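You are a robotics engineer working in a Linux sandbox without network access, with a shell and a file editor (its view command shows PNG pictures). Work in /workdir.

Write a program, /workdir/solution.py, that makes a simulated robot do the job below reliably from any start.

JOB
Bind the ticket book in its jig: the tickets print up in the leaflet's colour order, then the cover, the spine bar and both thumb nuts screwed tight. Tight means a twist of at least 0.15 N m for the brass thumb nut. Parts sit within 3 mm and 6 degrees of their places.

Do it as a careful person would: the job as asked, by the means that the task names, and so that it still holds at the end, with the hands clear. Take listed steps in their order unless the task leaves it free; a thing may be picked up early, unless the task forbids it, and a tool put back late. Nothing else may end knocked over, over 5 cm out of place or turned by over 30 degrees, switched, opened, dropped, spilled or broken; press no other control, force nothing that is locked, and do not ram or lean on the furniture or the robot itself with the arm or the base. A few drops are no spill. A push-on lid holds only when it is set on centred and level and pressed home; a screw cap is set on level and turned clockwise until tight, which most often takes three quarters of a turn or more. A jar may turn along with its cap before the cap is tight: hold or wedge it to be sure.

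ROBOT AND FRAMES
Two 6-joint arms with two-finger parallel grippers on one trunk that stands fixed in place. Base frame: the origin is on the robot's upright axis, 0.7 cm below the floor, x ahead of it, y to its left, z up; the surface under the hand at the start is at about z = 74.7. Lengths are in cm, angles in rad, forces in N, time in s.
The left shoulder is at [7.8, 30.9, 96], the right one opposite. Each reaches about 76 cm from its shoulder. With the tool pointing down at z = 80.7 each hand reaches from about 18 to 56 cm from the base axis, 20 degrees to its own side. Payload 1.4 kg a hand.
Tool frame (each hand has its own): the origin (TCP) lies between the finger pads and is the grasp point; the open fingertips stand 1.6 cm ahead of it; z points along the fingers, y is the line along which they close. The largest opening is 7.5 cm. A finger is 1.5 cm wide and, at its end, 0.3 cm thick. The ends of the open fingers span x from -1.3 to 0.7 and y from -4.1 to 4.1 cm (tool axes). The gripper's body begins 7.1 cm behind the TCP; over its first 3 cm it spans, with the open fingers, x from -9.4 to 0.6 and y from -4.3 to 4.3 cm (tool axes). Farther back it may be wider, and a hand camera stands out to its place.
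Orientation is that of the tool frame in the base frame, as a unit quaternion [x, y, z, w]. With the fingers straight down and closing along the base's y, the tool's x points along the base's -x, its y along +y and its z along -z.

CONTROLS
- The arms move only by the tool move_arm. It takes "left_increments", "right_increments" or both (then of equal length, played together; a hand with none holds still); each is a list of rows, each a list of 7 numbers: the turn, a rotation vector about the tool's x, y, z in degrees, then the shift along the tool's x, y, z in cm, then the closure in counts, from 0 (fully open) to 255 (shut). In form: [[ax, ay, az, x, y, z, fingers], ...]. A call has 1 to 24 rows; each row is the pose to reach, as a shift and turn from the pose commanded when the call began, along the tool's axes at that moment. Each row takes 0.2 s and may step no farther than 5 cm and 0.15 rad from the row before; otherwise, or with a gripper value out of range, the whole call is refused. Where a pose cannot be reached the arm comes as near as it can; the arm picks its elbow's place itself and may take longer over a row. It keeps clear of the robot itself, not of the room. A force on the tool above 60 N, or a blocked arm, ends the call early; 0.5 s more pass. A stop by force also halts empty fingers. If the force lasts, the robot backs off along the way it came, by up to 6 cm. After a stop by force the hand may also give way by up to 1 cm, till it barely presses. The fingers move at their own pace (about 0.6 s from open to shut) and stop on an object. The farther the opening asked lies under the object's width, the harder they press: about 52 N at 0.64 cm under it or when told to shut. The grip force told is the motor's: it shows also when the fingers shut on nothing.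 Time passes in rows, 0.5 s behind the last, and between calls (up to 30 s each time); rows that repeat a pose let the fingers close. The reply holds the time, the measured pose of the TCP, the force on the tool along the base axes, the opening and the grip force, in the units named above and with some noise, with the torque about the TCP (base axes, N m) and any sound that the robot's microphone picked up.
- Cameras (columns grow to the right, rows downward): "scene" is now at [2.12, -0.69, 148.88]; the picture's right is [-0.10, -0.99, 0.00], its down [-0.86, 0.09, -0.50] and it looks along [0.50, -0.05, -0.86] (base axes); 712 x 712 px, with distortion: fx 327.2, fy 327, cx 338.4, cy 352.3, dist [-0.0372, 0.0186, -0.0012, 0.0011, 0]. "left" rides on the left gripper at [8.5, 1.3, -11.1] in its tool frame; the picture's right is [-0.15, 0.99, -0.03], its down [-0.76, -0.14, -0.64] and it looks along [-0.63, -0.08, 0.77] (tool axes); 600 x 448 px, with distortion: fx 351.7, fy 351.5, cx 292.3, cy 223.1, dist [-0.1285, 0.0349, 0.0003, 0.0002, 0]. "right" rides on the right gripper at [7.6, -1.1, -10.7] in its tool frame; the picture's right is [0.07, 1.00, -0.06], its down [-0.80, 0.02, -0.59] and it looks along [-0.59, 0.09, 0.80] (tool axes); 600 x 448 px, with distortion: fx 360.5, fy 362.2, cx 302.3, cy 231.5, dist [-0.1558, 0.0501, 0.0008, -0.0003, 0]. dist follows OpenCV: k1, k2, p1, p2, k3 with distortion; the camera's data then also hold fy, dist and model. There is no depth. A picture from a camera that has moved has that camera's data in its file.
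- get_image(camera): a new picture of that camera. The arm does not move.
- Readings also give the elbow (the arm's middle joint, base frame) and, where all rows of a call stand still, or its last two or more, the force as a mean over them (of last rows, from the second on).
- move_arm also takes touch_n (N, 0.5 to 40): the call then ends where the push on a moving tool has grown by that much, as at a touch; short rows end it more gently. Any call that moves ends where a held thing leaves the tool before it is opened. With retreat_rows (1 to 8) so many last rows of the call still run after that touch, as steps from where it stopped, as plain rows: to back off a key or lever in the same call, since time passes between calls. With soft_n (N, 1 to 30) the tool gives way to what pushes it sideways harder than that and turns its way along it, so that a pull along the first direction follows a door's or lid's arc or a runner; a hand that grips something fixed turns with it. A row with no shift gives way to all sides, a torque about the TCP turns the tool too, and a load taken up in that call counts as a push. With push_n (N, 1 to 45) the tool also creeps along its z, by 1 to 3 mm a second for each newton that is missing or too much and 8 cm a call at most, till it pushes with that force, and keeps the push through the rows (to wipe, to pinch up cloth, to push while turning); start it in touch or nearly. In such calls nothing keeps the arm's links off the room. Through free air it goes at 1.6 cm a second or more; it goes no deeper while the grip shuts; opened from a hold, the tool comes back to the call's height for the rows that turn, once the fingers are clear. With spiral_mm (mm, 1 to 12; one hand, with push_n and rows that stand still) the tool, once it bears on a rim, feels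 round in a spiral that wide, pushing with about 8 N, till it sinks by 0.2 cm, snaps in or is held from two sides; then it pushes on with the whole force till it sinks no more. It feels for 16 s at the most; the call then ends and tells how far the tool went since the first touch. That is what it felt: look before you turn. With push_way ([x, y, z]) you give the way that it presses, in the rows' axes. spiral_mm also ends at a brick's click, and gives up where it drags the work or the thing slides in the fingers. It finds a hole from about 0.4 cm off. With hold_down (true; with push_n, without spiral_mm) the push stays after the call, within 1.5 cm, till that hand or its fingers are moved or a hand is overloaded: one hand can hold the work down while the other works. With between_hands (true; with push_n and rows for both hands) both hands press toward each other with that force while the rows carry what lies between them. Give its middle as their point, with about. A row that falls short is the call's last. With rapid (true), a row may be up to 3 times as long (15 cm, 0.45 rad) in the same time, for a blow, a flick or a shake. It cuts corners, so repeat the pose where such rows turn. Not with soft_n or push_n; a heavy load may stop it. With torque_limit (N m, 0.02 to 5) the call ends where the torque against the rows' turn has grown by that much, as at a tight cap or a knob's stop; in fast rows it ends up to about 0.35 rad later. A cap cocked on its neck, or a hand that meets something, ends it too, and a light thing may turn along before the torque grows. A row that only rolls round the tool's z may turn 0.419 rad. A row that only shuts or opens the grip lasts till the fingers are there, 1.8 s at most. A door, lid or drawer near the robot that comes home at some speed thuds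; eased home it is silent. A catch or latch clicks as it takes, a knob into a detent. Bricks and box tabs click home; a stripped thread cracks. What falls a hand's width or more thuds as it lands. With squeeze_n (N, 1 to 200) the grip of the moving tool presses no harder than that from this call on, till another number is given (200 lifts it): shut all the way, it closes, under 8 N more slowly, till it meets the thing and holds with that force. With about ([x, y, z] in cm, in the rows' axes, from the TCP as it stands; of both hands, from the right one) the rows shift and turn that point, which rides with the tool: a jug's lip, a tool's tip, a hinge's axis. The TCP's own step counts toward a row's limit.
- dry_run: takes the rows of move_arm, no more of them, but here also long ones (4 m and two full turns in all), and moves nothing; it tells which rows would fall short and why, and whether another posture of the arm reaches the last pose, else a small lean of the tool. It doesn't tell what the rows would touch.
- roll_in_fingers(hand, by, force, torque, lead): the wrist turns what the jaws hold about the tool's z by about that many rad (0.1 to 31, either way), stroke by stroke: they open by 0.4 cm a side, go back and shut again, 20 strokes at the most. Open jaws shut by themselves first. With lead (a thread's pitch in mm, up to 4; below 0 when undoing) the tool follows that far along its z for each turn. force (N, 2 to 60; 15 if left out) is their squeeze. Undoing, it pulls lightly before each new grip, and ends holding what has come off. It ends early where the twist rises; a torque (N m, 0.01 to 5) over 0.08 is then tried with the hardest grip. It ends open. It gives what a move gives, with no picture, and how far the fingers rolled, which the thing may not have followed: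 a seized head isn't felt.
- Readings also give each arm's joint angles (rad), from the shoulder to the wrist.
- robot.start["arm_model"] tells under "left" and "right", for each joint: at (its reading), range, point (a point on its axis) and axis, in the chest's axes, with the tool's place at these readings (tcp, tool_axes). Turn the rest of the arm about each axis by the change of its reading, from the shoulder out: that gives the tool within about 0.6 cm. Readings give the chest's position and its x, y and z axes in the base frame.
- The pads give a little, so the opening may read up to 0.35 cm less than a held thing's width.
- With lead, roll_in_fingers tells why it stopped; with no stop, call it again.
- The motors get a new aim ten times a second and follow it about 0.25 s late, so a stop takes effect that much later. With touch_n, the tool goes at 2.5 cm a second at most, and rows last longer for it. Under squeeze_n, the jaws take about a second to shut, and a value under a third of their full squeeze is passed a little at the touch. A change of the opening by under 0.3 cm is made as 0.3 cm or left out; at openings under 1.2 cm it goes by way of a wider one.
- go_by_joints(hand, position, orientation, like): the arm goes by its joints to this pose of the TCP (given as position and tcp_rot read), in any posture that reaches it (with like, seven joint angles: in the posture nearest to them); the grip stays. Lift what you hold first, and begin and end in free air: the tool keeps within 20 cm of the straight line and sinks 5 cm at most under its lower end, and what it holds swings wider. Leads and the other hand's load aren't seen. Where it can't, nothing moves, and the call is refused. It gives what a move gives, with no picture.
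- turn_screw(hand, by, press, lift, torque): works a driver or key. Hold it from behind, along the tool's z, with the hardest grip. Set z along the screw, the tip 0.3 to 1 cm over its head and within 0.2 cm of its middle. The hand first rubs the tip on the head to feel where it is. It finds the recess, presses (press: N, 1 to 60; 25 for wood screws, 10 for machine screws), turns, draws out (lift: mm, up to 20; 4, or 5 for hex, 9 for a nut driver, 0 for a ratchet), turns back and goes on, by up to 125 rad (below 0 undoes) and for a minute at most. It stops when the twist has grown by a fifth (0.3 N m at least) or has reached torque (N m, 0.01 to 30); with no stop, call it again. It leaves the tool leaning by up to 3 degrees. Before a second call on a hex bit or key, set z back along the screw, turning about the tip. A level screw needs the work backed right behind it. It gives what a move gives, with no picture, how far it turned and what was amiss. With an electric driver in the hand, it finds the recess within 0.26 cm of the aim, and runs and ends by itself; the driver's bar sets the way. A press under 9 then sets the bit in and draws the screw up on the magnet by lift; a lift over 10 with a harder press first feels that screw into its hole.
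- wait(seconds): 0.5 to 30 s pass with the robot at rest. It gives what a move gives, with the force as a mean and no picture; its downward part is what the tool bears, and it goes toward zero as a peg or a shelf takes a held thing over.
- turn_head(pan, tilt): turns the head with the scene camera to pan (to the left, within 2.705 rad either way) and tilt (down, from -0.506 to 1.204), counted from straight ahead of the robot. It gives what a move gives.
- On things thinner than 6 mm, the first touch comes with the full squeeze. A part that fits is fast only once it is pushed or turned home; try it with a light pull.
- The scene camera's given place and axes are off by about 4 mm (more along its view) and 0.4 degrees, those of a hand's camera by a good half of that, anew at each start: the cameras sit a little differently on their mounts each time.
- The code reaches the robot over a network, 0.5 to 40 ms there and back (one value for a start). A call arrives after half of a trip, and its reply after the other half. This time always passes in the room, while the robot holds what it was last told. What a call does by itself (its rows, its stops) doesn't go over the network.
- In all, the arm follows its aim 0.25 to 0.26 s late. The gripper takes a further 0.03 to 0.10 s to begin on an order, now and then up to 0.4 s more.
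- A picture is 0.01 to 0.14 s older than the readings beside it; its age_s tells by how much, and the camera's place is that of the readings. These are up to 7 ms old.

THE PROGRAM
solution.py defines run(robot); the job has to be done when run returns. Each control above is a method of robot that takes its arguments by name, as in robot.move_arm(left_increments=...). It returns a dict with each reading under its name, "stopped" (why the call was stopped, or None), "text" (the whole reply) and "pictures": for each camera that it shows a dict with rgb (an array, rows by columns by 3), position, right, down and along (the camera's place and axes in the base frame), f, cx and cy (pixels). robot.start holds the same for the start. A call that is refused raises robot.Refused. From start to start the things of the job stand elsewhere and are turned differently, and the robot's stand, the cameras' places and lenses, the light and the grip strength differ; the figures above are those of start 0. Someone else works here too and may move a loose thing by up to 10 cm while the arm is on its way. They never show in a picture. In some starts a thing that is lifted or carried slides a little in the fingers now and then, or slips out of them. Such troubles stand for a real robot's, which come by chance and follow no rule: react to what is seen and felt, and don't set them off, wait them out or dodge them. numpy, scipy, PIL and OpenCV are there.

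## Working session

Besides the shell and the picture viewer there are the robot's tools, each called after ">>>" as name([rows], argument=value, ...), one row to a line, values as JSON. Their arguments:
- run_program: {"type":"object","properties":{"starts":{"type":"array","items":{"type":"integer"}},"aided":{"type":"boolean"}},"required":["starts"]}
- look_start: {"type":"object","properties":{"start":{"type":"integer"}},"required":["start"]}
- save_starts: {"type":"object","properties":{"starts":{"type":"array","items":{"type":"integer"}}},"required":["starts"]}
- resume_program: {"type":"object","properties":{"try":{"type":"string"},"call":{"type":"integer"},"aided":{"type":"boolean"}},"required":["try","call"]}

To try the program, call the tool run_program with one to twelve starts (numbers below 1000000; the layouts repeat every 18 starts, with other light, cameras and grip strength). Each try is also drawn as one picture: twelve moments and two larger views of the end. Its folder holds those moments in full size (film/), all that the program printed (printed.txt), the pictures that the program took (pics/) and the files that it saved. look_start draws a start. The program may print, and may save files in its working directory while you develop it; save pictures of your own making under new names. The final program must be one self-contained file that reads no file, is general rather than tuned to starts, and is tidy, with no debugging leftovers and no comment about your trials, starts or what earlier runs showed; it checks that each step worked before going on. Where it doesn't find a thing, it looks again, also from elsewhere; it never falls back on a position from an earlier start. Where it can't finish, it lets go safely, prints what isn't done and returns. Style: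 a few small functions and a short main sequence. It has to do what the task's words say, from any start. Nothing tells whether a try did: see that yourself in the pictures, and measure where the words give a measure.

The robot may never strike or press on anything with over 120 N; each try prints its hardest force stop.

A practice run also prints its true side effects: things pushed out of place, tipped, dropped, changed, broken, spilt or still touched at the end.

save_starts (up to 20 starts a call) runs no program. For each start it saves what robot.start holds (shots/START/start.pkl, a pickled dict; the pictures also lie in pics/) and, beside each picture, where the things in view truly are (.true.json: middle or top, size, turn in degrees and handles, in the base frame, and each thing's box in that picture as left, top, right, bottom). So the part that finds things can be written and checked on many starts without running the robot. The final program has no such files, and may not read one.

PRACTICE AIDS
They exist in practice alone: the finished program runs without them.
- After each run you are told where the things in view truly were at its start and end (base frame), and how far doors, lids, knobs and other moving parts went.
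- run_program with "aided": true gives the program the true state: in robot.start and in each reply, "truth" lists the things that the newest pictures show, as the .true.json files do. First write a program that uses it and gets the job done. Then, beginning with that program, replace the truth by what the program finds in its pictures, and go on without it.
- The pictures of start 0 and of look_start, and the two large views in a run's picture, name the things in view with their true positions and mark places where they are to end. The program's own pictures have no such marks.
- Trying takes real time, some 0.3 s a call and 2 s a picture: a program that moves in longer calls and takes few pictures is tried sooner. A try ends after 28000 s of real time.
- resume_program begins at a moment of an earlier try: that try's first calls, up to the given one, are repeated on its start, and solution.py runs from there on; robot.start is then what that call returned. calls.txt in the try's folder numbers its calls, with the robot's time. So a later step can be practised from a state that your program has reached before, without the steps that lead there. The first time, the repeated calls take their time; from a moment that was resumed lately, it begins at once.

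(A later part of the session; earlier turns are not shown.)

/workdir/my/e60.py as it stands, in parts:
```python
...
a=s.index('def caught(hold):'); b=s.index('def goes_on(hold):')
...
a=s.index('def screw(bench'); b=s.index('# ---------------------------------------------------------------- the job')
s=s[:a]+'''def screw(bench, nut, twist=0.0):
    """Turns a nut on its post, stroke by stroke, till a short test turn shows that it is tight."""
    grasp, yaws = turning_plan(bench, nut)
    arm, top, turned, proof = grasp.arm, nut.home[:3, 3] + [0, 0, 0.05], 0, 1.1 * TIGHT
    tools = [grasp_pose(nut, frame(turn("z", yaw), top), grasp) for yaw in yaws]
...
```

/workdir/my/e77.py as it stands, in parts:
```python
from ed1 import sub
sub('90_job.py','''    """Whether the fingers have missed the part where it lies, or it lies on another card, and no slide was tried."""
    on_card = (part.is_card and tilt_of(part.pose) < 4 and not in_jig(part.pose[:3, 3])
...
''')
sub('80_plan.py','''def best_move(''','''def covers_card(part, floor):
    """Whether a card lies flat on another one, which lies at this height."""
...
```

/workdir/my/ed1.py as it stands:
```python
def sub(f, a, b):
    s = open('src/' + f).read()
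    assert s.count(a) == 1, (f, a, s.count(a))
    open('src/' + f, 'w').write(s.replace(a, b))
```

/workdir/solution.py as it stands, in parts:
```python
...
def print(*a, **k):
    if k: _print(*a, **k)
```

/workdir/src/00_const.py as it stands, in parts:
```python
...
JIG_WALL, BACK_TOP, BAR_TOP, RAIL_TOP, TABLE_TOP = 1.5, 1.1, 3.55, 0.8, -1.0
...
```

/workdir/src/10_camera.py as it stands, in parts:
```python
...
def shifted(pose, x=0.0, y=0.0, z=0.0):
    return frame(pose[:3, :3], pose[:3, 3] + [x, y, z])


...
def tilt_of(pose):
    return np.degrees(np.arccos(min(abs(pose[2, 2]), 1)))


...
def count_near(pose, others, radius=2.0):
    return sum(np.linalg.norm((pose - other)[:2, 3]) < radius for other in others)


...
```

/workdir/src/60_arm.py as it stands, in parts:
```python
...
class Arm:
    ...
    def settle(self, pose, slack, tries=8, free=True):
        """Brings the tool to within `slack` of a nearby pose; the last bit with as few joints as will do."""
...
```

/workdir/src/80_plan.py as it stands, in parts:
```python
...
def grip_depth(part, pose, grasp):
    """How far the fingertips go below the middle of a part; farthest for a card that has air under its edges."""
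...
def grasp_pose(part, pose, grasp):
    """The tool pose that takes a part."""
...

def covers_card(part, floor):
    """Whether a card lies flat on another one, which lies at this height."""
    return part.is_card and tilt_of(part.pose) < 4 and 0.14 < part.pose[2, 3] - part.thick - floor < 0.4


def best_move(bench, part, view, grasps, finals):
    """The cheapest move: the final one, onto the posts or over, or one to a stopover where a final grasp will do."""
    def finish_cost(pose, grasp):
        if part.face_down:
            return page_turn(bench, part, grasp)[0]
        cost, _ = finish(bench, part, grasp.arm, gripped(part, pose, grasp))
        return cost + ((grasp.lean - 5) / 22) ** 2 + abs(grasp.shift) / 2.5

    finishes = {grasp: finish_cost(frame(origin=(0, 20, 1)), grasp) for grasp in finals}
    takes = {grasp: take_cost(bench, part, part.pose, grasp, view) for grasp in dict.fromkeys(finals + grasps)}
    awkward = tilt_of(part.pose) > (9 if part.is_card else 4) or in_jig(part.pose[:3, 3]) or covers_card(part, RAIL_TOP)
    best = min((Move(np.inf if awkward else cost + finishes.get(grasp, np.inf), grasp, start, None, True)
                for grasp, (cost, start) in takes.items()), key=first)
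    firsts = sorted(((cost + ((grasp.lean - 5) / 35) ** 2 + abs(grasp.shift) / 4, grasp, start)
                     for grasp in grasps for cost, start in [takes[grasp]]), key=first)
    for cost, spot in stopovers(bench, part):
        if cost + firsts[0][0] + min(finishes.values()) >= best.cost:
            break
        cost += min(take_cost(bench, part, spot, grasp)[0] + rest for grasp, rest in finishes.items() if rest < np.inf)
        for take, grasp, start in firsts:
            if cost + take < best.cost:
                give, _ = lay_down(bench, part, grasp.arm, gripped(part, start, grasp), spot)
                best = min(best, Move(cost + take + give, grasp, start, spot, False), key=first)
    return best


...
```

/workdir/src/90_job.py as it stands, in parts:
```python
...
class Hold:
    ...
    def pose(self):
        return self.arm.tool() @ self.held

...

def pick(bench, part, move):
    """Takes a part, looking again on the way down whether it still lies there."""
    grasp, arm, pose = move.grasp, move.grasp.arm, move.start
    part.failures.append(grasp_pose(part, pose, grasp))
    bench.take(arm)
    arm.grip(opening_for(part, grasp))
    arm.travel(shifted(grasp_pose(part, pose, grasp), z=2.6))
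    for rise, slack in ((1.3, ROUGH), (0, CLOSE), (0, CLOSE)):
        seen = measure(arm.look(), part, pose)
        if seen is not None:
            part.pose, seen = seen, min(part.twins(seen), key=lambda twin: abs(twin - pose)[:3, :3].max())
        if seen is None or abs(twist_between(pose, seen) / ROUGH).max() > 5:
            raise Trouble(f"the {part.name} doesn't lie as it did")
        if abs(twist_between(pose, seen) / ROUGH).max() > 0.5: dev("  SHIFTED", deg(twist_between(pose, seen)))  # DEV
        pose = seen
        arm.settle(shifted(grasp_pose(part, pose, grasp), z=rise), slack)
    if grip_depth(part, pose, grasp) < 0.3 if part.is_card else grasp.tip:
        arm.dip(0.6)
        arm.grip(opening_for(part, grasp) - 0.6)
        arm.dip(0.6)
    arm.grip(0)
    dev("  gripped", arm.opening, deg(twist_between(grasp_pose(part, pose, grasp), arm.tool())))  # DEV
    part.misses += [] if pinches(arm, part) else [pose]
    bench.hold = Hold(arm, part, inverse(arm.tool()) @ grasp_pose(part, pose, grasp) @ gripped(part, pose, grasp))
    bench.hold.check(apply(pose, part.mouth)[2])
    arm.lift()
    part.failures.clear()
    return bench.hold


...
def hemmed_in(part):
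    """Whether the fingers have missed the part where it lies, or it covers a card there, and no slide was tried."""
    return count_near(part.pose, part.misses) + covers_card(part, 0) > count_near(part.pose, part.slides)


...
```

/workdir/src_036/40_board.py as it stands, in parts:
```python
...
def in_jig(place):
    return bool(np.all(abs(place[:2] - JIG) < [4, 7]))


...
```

```bash
cd /workdir; cat > my/e78.py <<'E'
from ed1 import sub
sub('90_job.py','''    """Whether the fingers have missed the part where it lies, or it covers a card there, and no slide was tried."""
    return count_near(part.pose, part.misses) + covers_card(part, 0) > count_near(part.pose, part.slides)
''','''    """Whether the fingers have missed the part where it lies, and sliding it is yet to be tried."""
    return count_near(part.pose, part.misses) > count_near(part.pose, part.slides) and not covers_card(part)
''')
sub('90_job.py','''    if grip_depth(part, pose, grasp) < 0.3 if part.is_card else grasp.tip:
''','''    if grip_depth(part, pose, grasp) < 0.3 and not covers_card(part) if part.is_card else grasp.tip:
''')
sub('80_plan.py','''def covers_card(part, floor):
    """Whether a card lies flat on another one, which lies at this height."""
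    return part.is_card and tilt_of(part.pose) < 4 and 0.14 < part.pose[2, 3] - part.thick - floor < 0.4


def best_move(''','''def best_move(''')
sub('90_job.py','''def pick(''','''def covers_card(part):
    """Whether a card lies flat on another one, which fingers that feel for the ground would take along."""
    return part.is_card and tilt_of(part.pose) < 4 and not in_jig(part.pose[:3, 3]) and any(
        0.14 < part.pose[2, 3] - part.thick - floor < 0.4 for floor in (0, RAIL_TOP))


def pick(''')
sub('80_plan.py',''' or in_jig(part.pose[:3, 3]) or covers_card(part, RAIL_TOP)
''',''' or in_jig(part.pose[:3, 3])
''')
E
PYTHONPATH=my python3 my/e78.py; my/exp.sh "most=5,limit=240,only=('red',)" my/x8.py; grep -n "def settle" -A28 src/60_arm.py; grep -n "def dip" -A12 src/60_arm.py
```

```text
141:    def settle(self, pose, slack, tries=8, free=True):
142-        """Brings the tool to within `slack` of a nearby pose; the last bit with as few joints as will do."""
143-        for count in range(tries):
144-            error = twist_between(self.tool(), pose)
145-            rows = int(abs(error / ROUGH).max() / 1.3)
146-            if np.all(abs(error) < slack):
147-                return
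148-            if count % 3 == 2:
149-                self.rest()
150-            if rows > 1:
151-                self.follow([nudged(self.tool(), error * (row + 1) / rows) for row in range(rows)])
152-                continue
153-            slopes = self.slopes() / slack[:, None]
154-            for joints in ([3, 4, 5], [2, 3, 4, 5], [1, 3, 4, 5], [0, 3, 4, 5], [1, 2, 3, 4, 5], list(range(6))):
155-                step = np.zeros(6)
156-                step[joints] = np.linalg.lstsq(slopes[:, joints], error / slack, rcond=None)[0]
157-                if abs(error / slack - slopes @ step).max() < 0.8:
158-                    break
159-            self.kick(step * (abs(slopes * step).max(0) > 0.25), free)
160-        if tries == 8: dev("  UNSETTLED", deg(twist_between(self.tool(), pose)))  # DEV
161-
162-    def grip(self, opening, squeeze=SQUEEZE):
163-        if opening and abs(opening - self.opening) < 0.1:
164-            return
165-        self.closure = int(round(255 * np.clip(1 - opening / 7.5, 0, 1)))
166-        for _ in range(3):
167-            if not self.send([self.command] * 3, squeeze_n=squeeze):
168-                return
169-
137:    def dip(self, depth, free=False):
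138-        """Lowers the hand a little by the shoulder alone; it presses lightly on what it meets."""
139-        self.kick(np.eye(6)[1] * -depth / self.slopes()[2, 1], free)
140-
141-    def settle(self, pose, slack, tries=8, free=True):
142-        """Brings the tool to within `slack` of a nearby pose; the last bit with as few joints as will do."""
143-        for count in range(tries):
144-            error = twist_between(self.tool(), pose)
145-            rows = int(abs(error / ROUGH).max() / 1.3)
146-            if np.all(abs(error) < slack):
147-                return
148-            if count % 3 == 2:
149-                self.rest()
```

>>> run_program(starts=[66,59,61], aided=true)

```text
start 66: the program ran to its end; ended at 218 s after 241 calls; force stops 0; side effects: the hand isn't clear of tbook cover; picture: runs/043_start66/film.png
truly, at the start (base frame, cm): red gift ticket middle [37.2, -17.0, 76.0], turned -82.0 degrees; orange gift ticket middle [44.7, 41.9, 76.0], turned -89.0 degrees; yellow gift ticket middle [33.3, 41.1, 76.0], turned -92.0 degrees; green gift ticket middle [36.8, -3.1, 76.0], turned -51.0 degrees; blue gift ticket middle [48.8, -16.5, 76.0], turned -68.0 degrees; purple gift ticket middle [45.9, 27.3, 76.0], turned 102.0 degrees; pink gift ticket middle [34.4, 26.4, 76.0], turned 122.0 degrees; ticket book cover middle [48.4, -2.3, 76.1], turned 97.0 degrees; spine bar middle [33.0, 10.4, 75.6], turned -94.0 degrees; brass thumb nut middle [51.8, 24.1, 75.7], turned -54.0 degrees; brass thumb nut middle [26.3, 8.1, 75.7], turned 106.0 degrees; grey project board middle [39.9, 12.3, 75.4], turned -86.0 degrees; ticket book back middle [44.6, 12.6, 77.5], turned -86.0 degrees
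truly, at the end (base frame, cm): red gift ticket middle [45.7, 13.3, 79.0], turned -87.0 degrees; orange gift ticket middle [44.7, 41.9, 76.0], turned -89.0 degrees; yellow gift ticket middle [33.3, 41.1, 76.0], turned -92.0 degrees; green gift ticket middle [36.8, -3.1, 76.0], turned -51.0 degrees; blue gift ticket middle [48.8, -16.5, 76.0], turned -68.0 degrees; purple gift ticket middle [45.9, 27.3, 76.0], turned 102.0 degrees; pink gift ticket middle [34.4, 26.4, 76.0], turned 122.0 degrees; ticket book cover middle [45.5, 13.2, 78.7], turned 86.0 degrees; spine bar middle [33.0, 10.4, 75.6], turned -94.0 degrees; brass thumb nut middle [51.8, 24.1, 75.7], turned -54.0 degrees; brass thumb nut middle [26.3, 8.1, 75.7], turned 106.0 degrees; ticket book back middle [45.5, 12.6, 78.2], turned -86.0 degrees; grey project board middle [39.9, 12.3, 75.4], turned -86.0 degrees; ticket book leaflet middle [72.0, 4.8, 87.5], turned -74.0 degrees

start 59: the program ran to its end; ended at 199 s after 241 calls; force stops 0; side effects: tbook red is still touched; tbook purple is still touched; picture: runs/043_start59/film.png
truly, at the start (base frame, cm): red gift ticket middle [48.2, 22.1, 76.0], turned 75.0 degrees; orange gift ticket middle [36.2, 22.1, 76.0], turned -114.0 degrees; yellow gift ticket middle [46.5, -38.8, 76.0], turned 52.0 degrees; green gift ticket middle [47.2, 7.5, 76.0], turned -116.0 degrees; blue gift ticket middle [46.8, -24.2, 76.0], turned 62.0 degrees; purple gift ticket middle [35.8, 7.4, 76.0], turned 78.0 degrees; pink gift ticket middle [34.8, -23.0, 76.0], turned 119.0 degrees; ticket book cover middle [34.3, -38.2, 76.0], turned 63.0 degrees; spine bar middle [26.9, 11.1, 75.5], turned -53.0 degrees; brass thumb nut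 middle [54.3, 12.4, 75.6], turned -61.0 degrees; brass thumb nut middle [28.9, 3.3, 75.6], turned -39.0 degrees; ticket book back middle [44.8, -8.1, 77.5], turned -91.0 degrees; grey project board middle [39.9, -8.0, 75.4], turned -91.0 degrees; pack of backing boards middle [55.8, 59.8, 75.0], turned -4.0 degrees; ticket book leaflet middle [69.8, -0.8, 87.4], turned -95.0 degrees
truly, at the end (base frame, cm): red gift ticket middle [45.3, -7.9, 80.0], turned -91.0 degrees; orange gift ticket middle [36.2, 22.1, 76.0], turned -114.0 degrees; yellow gift ticket middle [46.5, -38.8, 76.0], turned 52.0 degrees; green gift ticket middle [47.2, 7.5, 76.0], turned -116.0 degrees; blue gift ticket middle [46.8, -24.2, 76.0], turned 62.0 degrees; purple gift ticket middle [45.2, -8.8, 79.8], turned 87.0 degrees; pink gift ticket middle [34.8, -23.0, 76.0], turned 119.0 degrees; ticket book cover middle [34.3, -38.2, 76.0], turned 63.0 degrees; spine bar middle [26.9, 11.1, 75.5], turned -53.0 degrees; brass thumb nut middle [54.3, 12.4, 75.6], turned -61.0 degrees; brass thumb nut middle [28.9, 3.3, 75.6], turned -39.0 degrees; ticket book back middle [44.8, -8.1, 77.5], turned -91.0 degrees; grey project board middle [39.9, -8.0, 75.4], turned -91.0 degrees; ticket book leaflet middle [69.8, -0.8, 87.4], turned -95.0 degrees

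start 61: the program ran to its end; ended at 228 s after 241 calls; force stops 0; side effects: tbook cover is still touched; picture: runs/043_start61/film.png
truly, at the start (base frame, cm): red gift ticket middle [42.5, -3.6, 74.8], turned 126.0 degrees; orange gift ticket middle [43.7, -18.5, 74.8], turned 104.0 degrees; yellow gift ticket middle [41.2, 25.8, 74.8], turned -66.0 degrees; green gift ticket middle [54.4, -3.9, 74.8], turned 95.0 degrees; blue gift ticket middle [55.1, -17.6, 74.8], turned -91.0 degrees; purple gift ticket middle [40.7, 39.9, 74.8], turned 98.0 degrees; pink gift ticket middle [51.8, 40.8, 74.8], turned 108.0 degrees; ticket book cover middle [52.6, 27.2, 74.9], turned 111.0 degrees; spine bar middle [60.3, 21.9, 74.4], turned -86.0 degrees; brass thumb nut middle [33.3, -12.4, 74.5], turned -58.0 degrees; brass thumb nut middle [61.0, 9.1, 74.5], turned -82.0 degrees; grey project board middle [46.4, 11.3, 74.2], turned -87.0 degrees; ticket book back middle [51.1, 11.5, 76.3], turned -87.0 degrees
truly, at the end (base frame, cm): red gift ticket middle [51.1, 11.5, 78.5], turned -87.0 degrees; orange gift ticket middle [43.7, -18.5, 74.8], turned 104.0 degrees; yellow gift ticket middle [41.2, 25.8, 74.8], turned -66.0 degrees; green gift ticket middle [54.4, -3.9, 74.8], turned 95.0 degrees; blue gift ticket middle [55.1, -17.6, 74.8], turned -91.0 degrees; purple gift ticket middle [40.7, 39.9, 74.8], turned 98.0 degrees; pink gift ticket middle [51.8, 40.8, 74.8], turned 108.0 degrees; ticket book cover middle [51.1, 11.0, 78.3], turned 92.0 degrees; spine bar middle [60.3, 21.9, 74.4], turned -86.0 degrees; brass thumb nut middle [33.3, -12.4, 74.5], turned -58.0 degrees; brass thumb nut middle [61.0, 9.1, 74.5], turned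 -82.0 degrees; ticket book back middle [51.1, 11.5, 76.3], turned -87.0 degrees; grey project board middle [46.4, 11.3, 74.2], turned -87.0 degrees; ticket book leaflet middle [77.7, 19.5, 86.3], turned -86.0 degrees
```

```bash
cd /workdir; for s in 66 59 61; do echo == $s; grep -E "plan|TRAP|SLIDE|TROUBLE|gripped|point at|LANDED|UNSET|measured" runs/043_start$s/dev.txt | cut -c1-190 | sed -n '/TRAP/,$p' | sed 's/\[[0-9. ]*\] (/(/' | head -12; done; sed -n 118,136p src/60_arm.py
```

```text
== 66
[66] TRAP red 0.11900313007784631 (8.35 -15.69 1.26 yaw 8.0 tilt 0.0)
[77] TROUBLE drop
[81] plan red 3.4 left (-90, -12, 1.6, 0, 0) from (8.09 -15.84 1.29 yaw 7.6 tilt 0.4) to True
[87]   measured red (8.13 -15.81 1.29 yaw 7.8 tilt 0.2) True
[89]   measured red (8.12 -15.80 1.29 yaw 7.8 tilt 0.2) True
[99]   UNSETTLED [ 0.22 -0.09  0.31  0.11 -0.12 -0.01]
[107]   gripped 5.0 [-0.07  0.15 -0.16 -0.02  0.02  0.01]
[228]   LANDED 8 [-0.08  0.    0.  ]
== 59
[71] TRAP red 0.1074211009975959 (-4.01 16.19 1.29 yaw -6.0 tilt 0.0)
[79] TROUBLE drop
[83] plan red 1.8 right (90, -12, 0, 0, 0) from (-4.03 16.44 1.19 yaw -5.5 tilt 0.3) to True
[96]   gripped 5.01 [-0.   -0.11 -0.03 -0.12  0.19 -0.11]
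== 61
[110] TRAP red 0.09648920189069721 (7.64 17.01 1.34 yaw 23.0 tilt 0.0)
[121] TROUBLE drop
[125]   measured red (7.35 16.99 1.33 yaw 24.2 tilt 0.6) True
[125] plan red 1.2 left (-90, 5, 0, 0, 0) from (7.35 16.99 1.33 yaw 24.2 tilt 0.6) to True
[129]   measured red (7.38 17.02 1.32 yaw 24.1 tilt 0.4) True
[132]   measured red (7.37 17.01 1.30 yaw 24.1 tilt 0.3) True
[137]   measured red (7.38 17.01 1.29 yaw 24.1 tilt 0.6) True
[142]   gripped 5.04 [-0.12  0.08 -0.06 -0.47  0.16  0.37]
        self.follow([within_reach(self, shifted(self.tool(), z=rise)) for rise in (0.3, 0.7, 1.2, 1.8, 2.5, 3.2)])
        self.rest()

    def slopes(self, point=(0, 0, 0)):
        """How a point that is given in the tool's frame shifts and turns with each joint."""
        slopes = np.kron(np.eye(2), self.board.pose[:3, :3].T) @ forward(self.side, self.q, True)[1]
        slopes[:3] = slopes[:3] / self.board.cell + np.cross(slopes[3:].T, self.tool()[:3, :3] @ point).T
        return slopes

    def kick(self, step, free=True):
        """Moves joints by a small step: a brief overshoot of the command gets each past its friction."""
        before, way = self.q, np.sign(step)
        slots = (way > 0).astype(int), np.arange(6)
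        push = np.minimum(abs(step) * KICK_GAIN, abs(step) + 0.015) + self.kicks[slots]
        self.play([before + way * push, before + step])
        dev_kick(self, step, way * push, self.q - before)  # DEV
        short = np.clip(way * (before + step - self.q), -0.005, 0.005) * free / (1 + abs(step) / 0.01)
        self.kicks[slots] = np.clip(self.kicks[slots] + short, 0.4 * KICKS[slots], 2.2 * KICKS[slots])
```

```bash
cd /workdir; cat > my/e79.py <<'E'
from ed1 import sub
sub('90_job.py','''        arm.settle(shifted(grasp_pose(part, pose, grasp), z=rise), slack)
''','''        arm.settle(shifted(grasp_pose(part, pose, grasp), z=rise + 0.16 * covers_card(part)), slack)
''')
E
PYTHONPATH=my python3 my/e79.py; my/exp.sh "most=5,limit=230,only=('red',)" my/x8.py; grep -n "covers_card" src/*.py
```

```text
src/90_job.py:52:def covers_card(part):
src/90_job.py:73:        arm.settle(shifted(grasp_pose(part, pose, grasp), z=rise + 0.16 * covers_card(part)), slack)
src/90_job.py:74:    if grip_depth(part, pose, grasp) < 0.3 and not covers_card(part) if part.is_card else grasp.tip:
src/90_job.py:296:    return count_near(part.pose, part.misses) > count_near(part.pose, part.slides) and not covers_card(part)
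```

>>> run_program(starts=[66,59,61], aided=true)

```text
start 66: the program ran to its end; ended at 168 s after 142 calls; force stops 0; side effects: none; picture: runs/044_start66/film.png
truly, at the start (base frame, cm): red gift ticket middle [37.2, -17.0, 76.0], turned -82.0 degrees; orange gift ticket middle [44.7, 41.9, 76.0], turned -89.0 degrees; yellow gift ticket middle [33.3, 41.1, 76.0], turned -92.0 degrees; green gift ticket middle [36.8, -3.1, 76.0], turned -51.0 degrees; blue gift ticket middle [48.8, -16.5, 76.0], turned -68.0 degrees; purple gift ticket middle [45.9, 27.3, 76.0], turned 102.0 degrees; pink gift ticket middle [34.4, 26.4, 76.0], turned 122.0 degrees; ticket book cover middle [48.4, -2.3, 76.1], turned 97.0 degrees; spine bar middle [33.0, 10.4, 75.6], turned -94.0 degrees; brass thumb nut middle [51.8, 24.1, 75.7], turned -54.0 degrees; brass thumb nut middle [26.3, 8.1, 75.7], turned 106.0 degrees; grey project board middle [39.9, 12.3, 75.4], turned -86.0 degrees; ticket book back middle [44.6, 12.6, 77.5], turned -86.0 degrees
truly, at the end (base frame, cm): red gift ticket middle [44.6, 12.6, 76.3], turned -86.0 degrees; orange gift ticket middle [44.7, 41.9, 76.0], turned -89.0 degrees; yellow gift ticket middle [33.3, 41.1, 76.0], turned -92.0 degrees; green gift ticket middle [36.8, -3.1, 76.0], turned -51.0 degrees; blue gift ticket middle [48.8, -16.5, 76.0], turned -68.0 degrees; purple gift ticket middle [45.9, 27.3, 76.0], turned 102.0 degrees; pink gift ticket middle [34.4, 26.4, 76.0], turned 122.0 degrees; ticket book cover middle [48.5, -2.3, 76.1], turned 94.0 degrees; spine bar middle [33.0, 10.4, 75.6], turned -94.0 degrees; brass thumb nut middle [51.8, 24.1, 75.7], turned -54.0 degrees; brass thumb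 nut middle [26.3, 8.1, 75.7], turned 106.0 degrees; grey project board middle [39.9, 12.3, 75.4], turned -86.0 degrees; ticket book back middle [44.6, 12.6, 77.5], turned -86.0 degrees

start 59: the program ran to its end; ended at 162 s after 136 calls; force stops 0; side effects: none; picture: runs/044_start59/film.png
truly, at the start (base frame, cm): red gift ticket middle [48.2, 22.1, 76.0], turned 75.0 degrees; orange gift ticket middle [36.2, 22.1, 76.0], turned -114.0 degrees; yellow gift ticket middle [46.5, -38.8, 76.0], turned 52.0 degrees; green gift ticket middle [47.2, 7.5, 76.0], turned -116.0 degrees; blue gift ticket middle [46.8, -24.2, 76.0], turned 62.0 degrees; purple gift ticket middle [35.8, 7.4, 76.0], turned 78.0 degrees; pink gift ticket middle [34.8, -23.0, 76.0], turned 119.0 degrees; ticket book cover middle [34.3, -38.2, 76.0], turned 63.0 degrees; spine bar middle [26.9, 11.1, 75.5], turned -53.0 degrees; brass thumb nut middle [54.3, 12.4, 75.6], turned -61.0 degrees; brass thumb nut middle [28.9, 3.3, 75.6], turned -39.0 degrees; ticket book back middle [44.8, -8.1, 77.5], turned -91.0 degrees; grey project board middle [39.9, -8.0, 75.4], turned -91.0 degrees; pack of backing boards middle [55.8, 59.8, 75.0], turned -4.0 degrees; ticket book leaflet middle [69.8, -0.8, 87.4], turned -95.0 degrees
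truly, at the end (base frame, cm): red gift ticket middle [44.9, -8.1, 76.2], turned -92.0 degrees; orange gift ticket middle [36.2, 22.1, 76.0], turned -114.0 degrees; yellow gift ticket middle [46.5, -38.8, 76.0], turned 52.0 degrees; green gift ticket middle [47.2, 7.5, 76.0], turned -116.0 degrees; blue gift ticket middle [46.8, -24.2, 76.0], turned 62.0 degrees; purple gift ticket middle [35.1, 7.3, 76.0], turned 79.0 degrees; pink gift ticket middle [34.8, -23.0, 76.0], turned 119.0 degrees; ticket book cover middle [34.3, -38.2, 76.0], turned 63.0 degrees; spine bar middle [26.9, 11.1, 75.5], turned -53.0 degrees; brass thumb nut middle [54.3, 12.4, 75.6], turned -61.0 degrees; brass thumb nut middle [28.9, 3.3, 75.6], turned -39.0 degrees; grey project board middle [39.9, -8.0, 75.4], turned -91.0 degrees; ticket book back middle [44.8, -8.1, 77.5], turned -92.0 degrees

start 61: the program ran to its end; ended at 199 s after 167 calls; force stops 0; side effects: none; picture: runs/044_start61/film.png
truly, at the start (base frame, cm): red gift ticket middle [42.5, -3.6, 74.8], turned 126.0 degrees; orange gift ticket middle [43.7, -18.5, 74.8], turned 104.0 degrees; yellow gift ticket middle [41.2, 25.8, 74.8], turned -66.0 degrees; green gift ticket middle [54.4, -3.9, 74.8], turned 95.0 degrees; blue gift ticket middle [55.1, -17.6, 74.8], turned -91.0 degrees; purple gift ticket middle [40.7, 39.9, 74.8], turned 98.0 degrees; pink gift ticket middle [51.8, 40.8, 74.8], turned 108.0 degrees; ticket book cover middle [52.6, 27.2, 74.9], turned 111.0 degrees; spine bar middle [60.3, 21.9, 74.4], turned -86.0 degrees; brass thumb nut middle [33.3, -12.4, 74.5], turned -58.0 degrees; brass thumb nut middle [61.0, 9.1, 74.5], turned -82.0 degrees; grey project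 board middle [46.4, 11.3, 74.2], turned -87.0 degrees; ticket book back middle [51.1, 11.5, 76.3], turned -87.0 degrees
truly, at the end (base frame, cm): red gift ticket middle [51.1, 11.5, 75.1], turned -87.0 degrees; orange gift ticket middle [43.7, -18.5, 74.8], turned 104.0 degrees; yellow gift ticket middle [41.2, 25.8, 74.8], turned -66.0 degrees; green gift ticket middle [54.4, -3.9, 74.8], turned 95.0 degrees; blue gift ticket middle [55.1, -17.6, 74.8], turned -91.0 degrees; purple gift ticket middle [40.7, 39.9, 74.8], turned 98.0 degrees; pink gift ticket middle [51.8, 40.8, 74.8], turned 108.0 degrees; ticket book cover middle [52.4, 27.2, 74.9], turned 113.0 degrees; spine bar middle [60.3, 21.9, 74.4], turned -86.0 degrees; brass thumb nut middle [33.3, -12.4, 74.5], turned -58.0 degrees; brass thumb nut middle [61.0, 9.1, 74.5], turned -82.0 degrees
```

```bash
cd /workdir; cat > my/e80.py <<'E'
from ed1 import sub
sub('90_job.py','''    if grip_depth(part, pose, grasp) < 0.3 and not covers_card(part) if part.is_card else grasp.tip:
''','''    shallow = grip_depth(part, pose, grasp) < 0.3 if part.is_card else grasp.tip != 0
    if shallow and not covers_card(part):
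''')
E
PYTHONPATH=my python3 my/e80.py; my/final.sh; grep -nE "dev\(|DEV|dev_" solution.py; python3 - <<'E'
import ast,re,builtins
src=open('/workdir/solution.py').read(); t=ast.parse(src)
names=[]
for n in ast.walk(t):
    if isinstance(n,(ast.FunctionDef,ast.ClassDef)): names.append(n.name)
for n in t.body:
    if isinstance(n,ast.Assign):
        names+= [x.id for tg in n.targets for x in ast.walk(tg) if isinstance(x,ast.Name)]
    if isinstance(n,(ast.Import,ast.ImportFrom)): names+=[a.asname or a.name for a in n.names]
print('unused',[n for n in names if len(re.findall(r'\b'+n+r'\b',src))<2])
stored={x.id for x in ast.walk(t) if isinstance(x,ast.Name) and isinstance(x.ctx,ast.Store)}|{a.arg for a in ast.walk(t) if isinstance(a,ast.arg)}|set(names)|set(dir(builtins))|{h.name for h in ast.walk(t) if isinstance(h,ast.ExceptHandler)}
print('undefined',{x.id for x in ast.walk(t) if isinstance(x,ast.Name) and x.id not in stored})
E
cp solution.py my/final_045.py; rm -rf src_045; cp -r src src_045
```

```text
1811 solution.py
unused []
undefined set()
```

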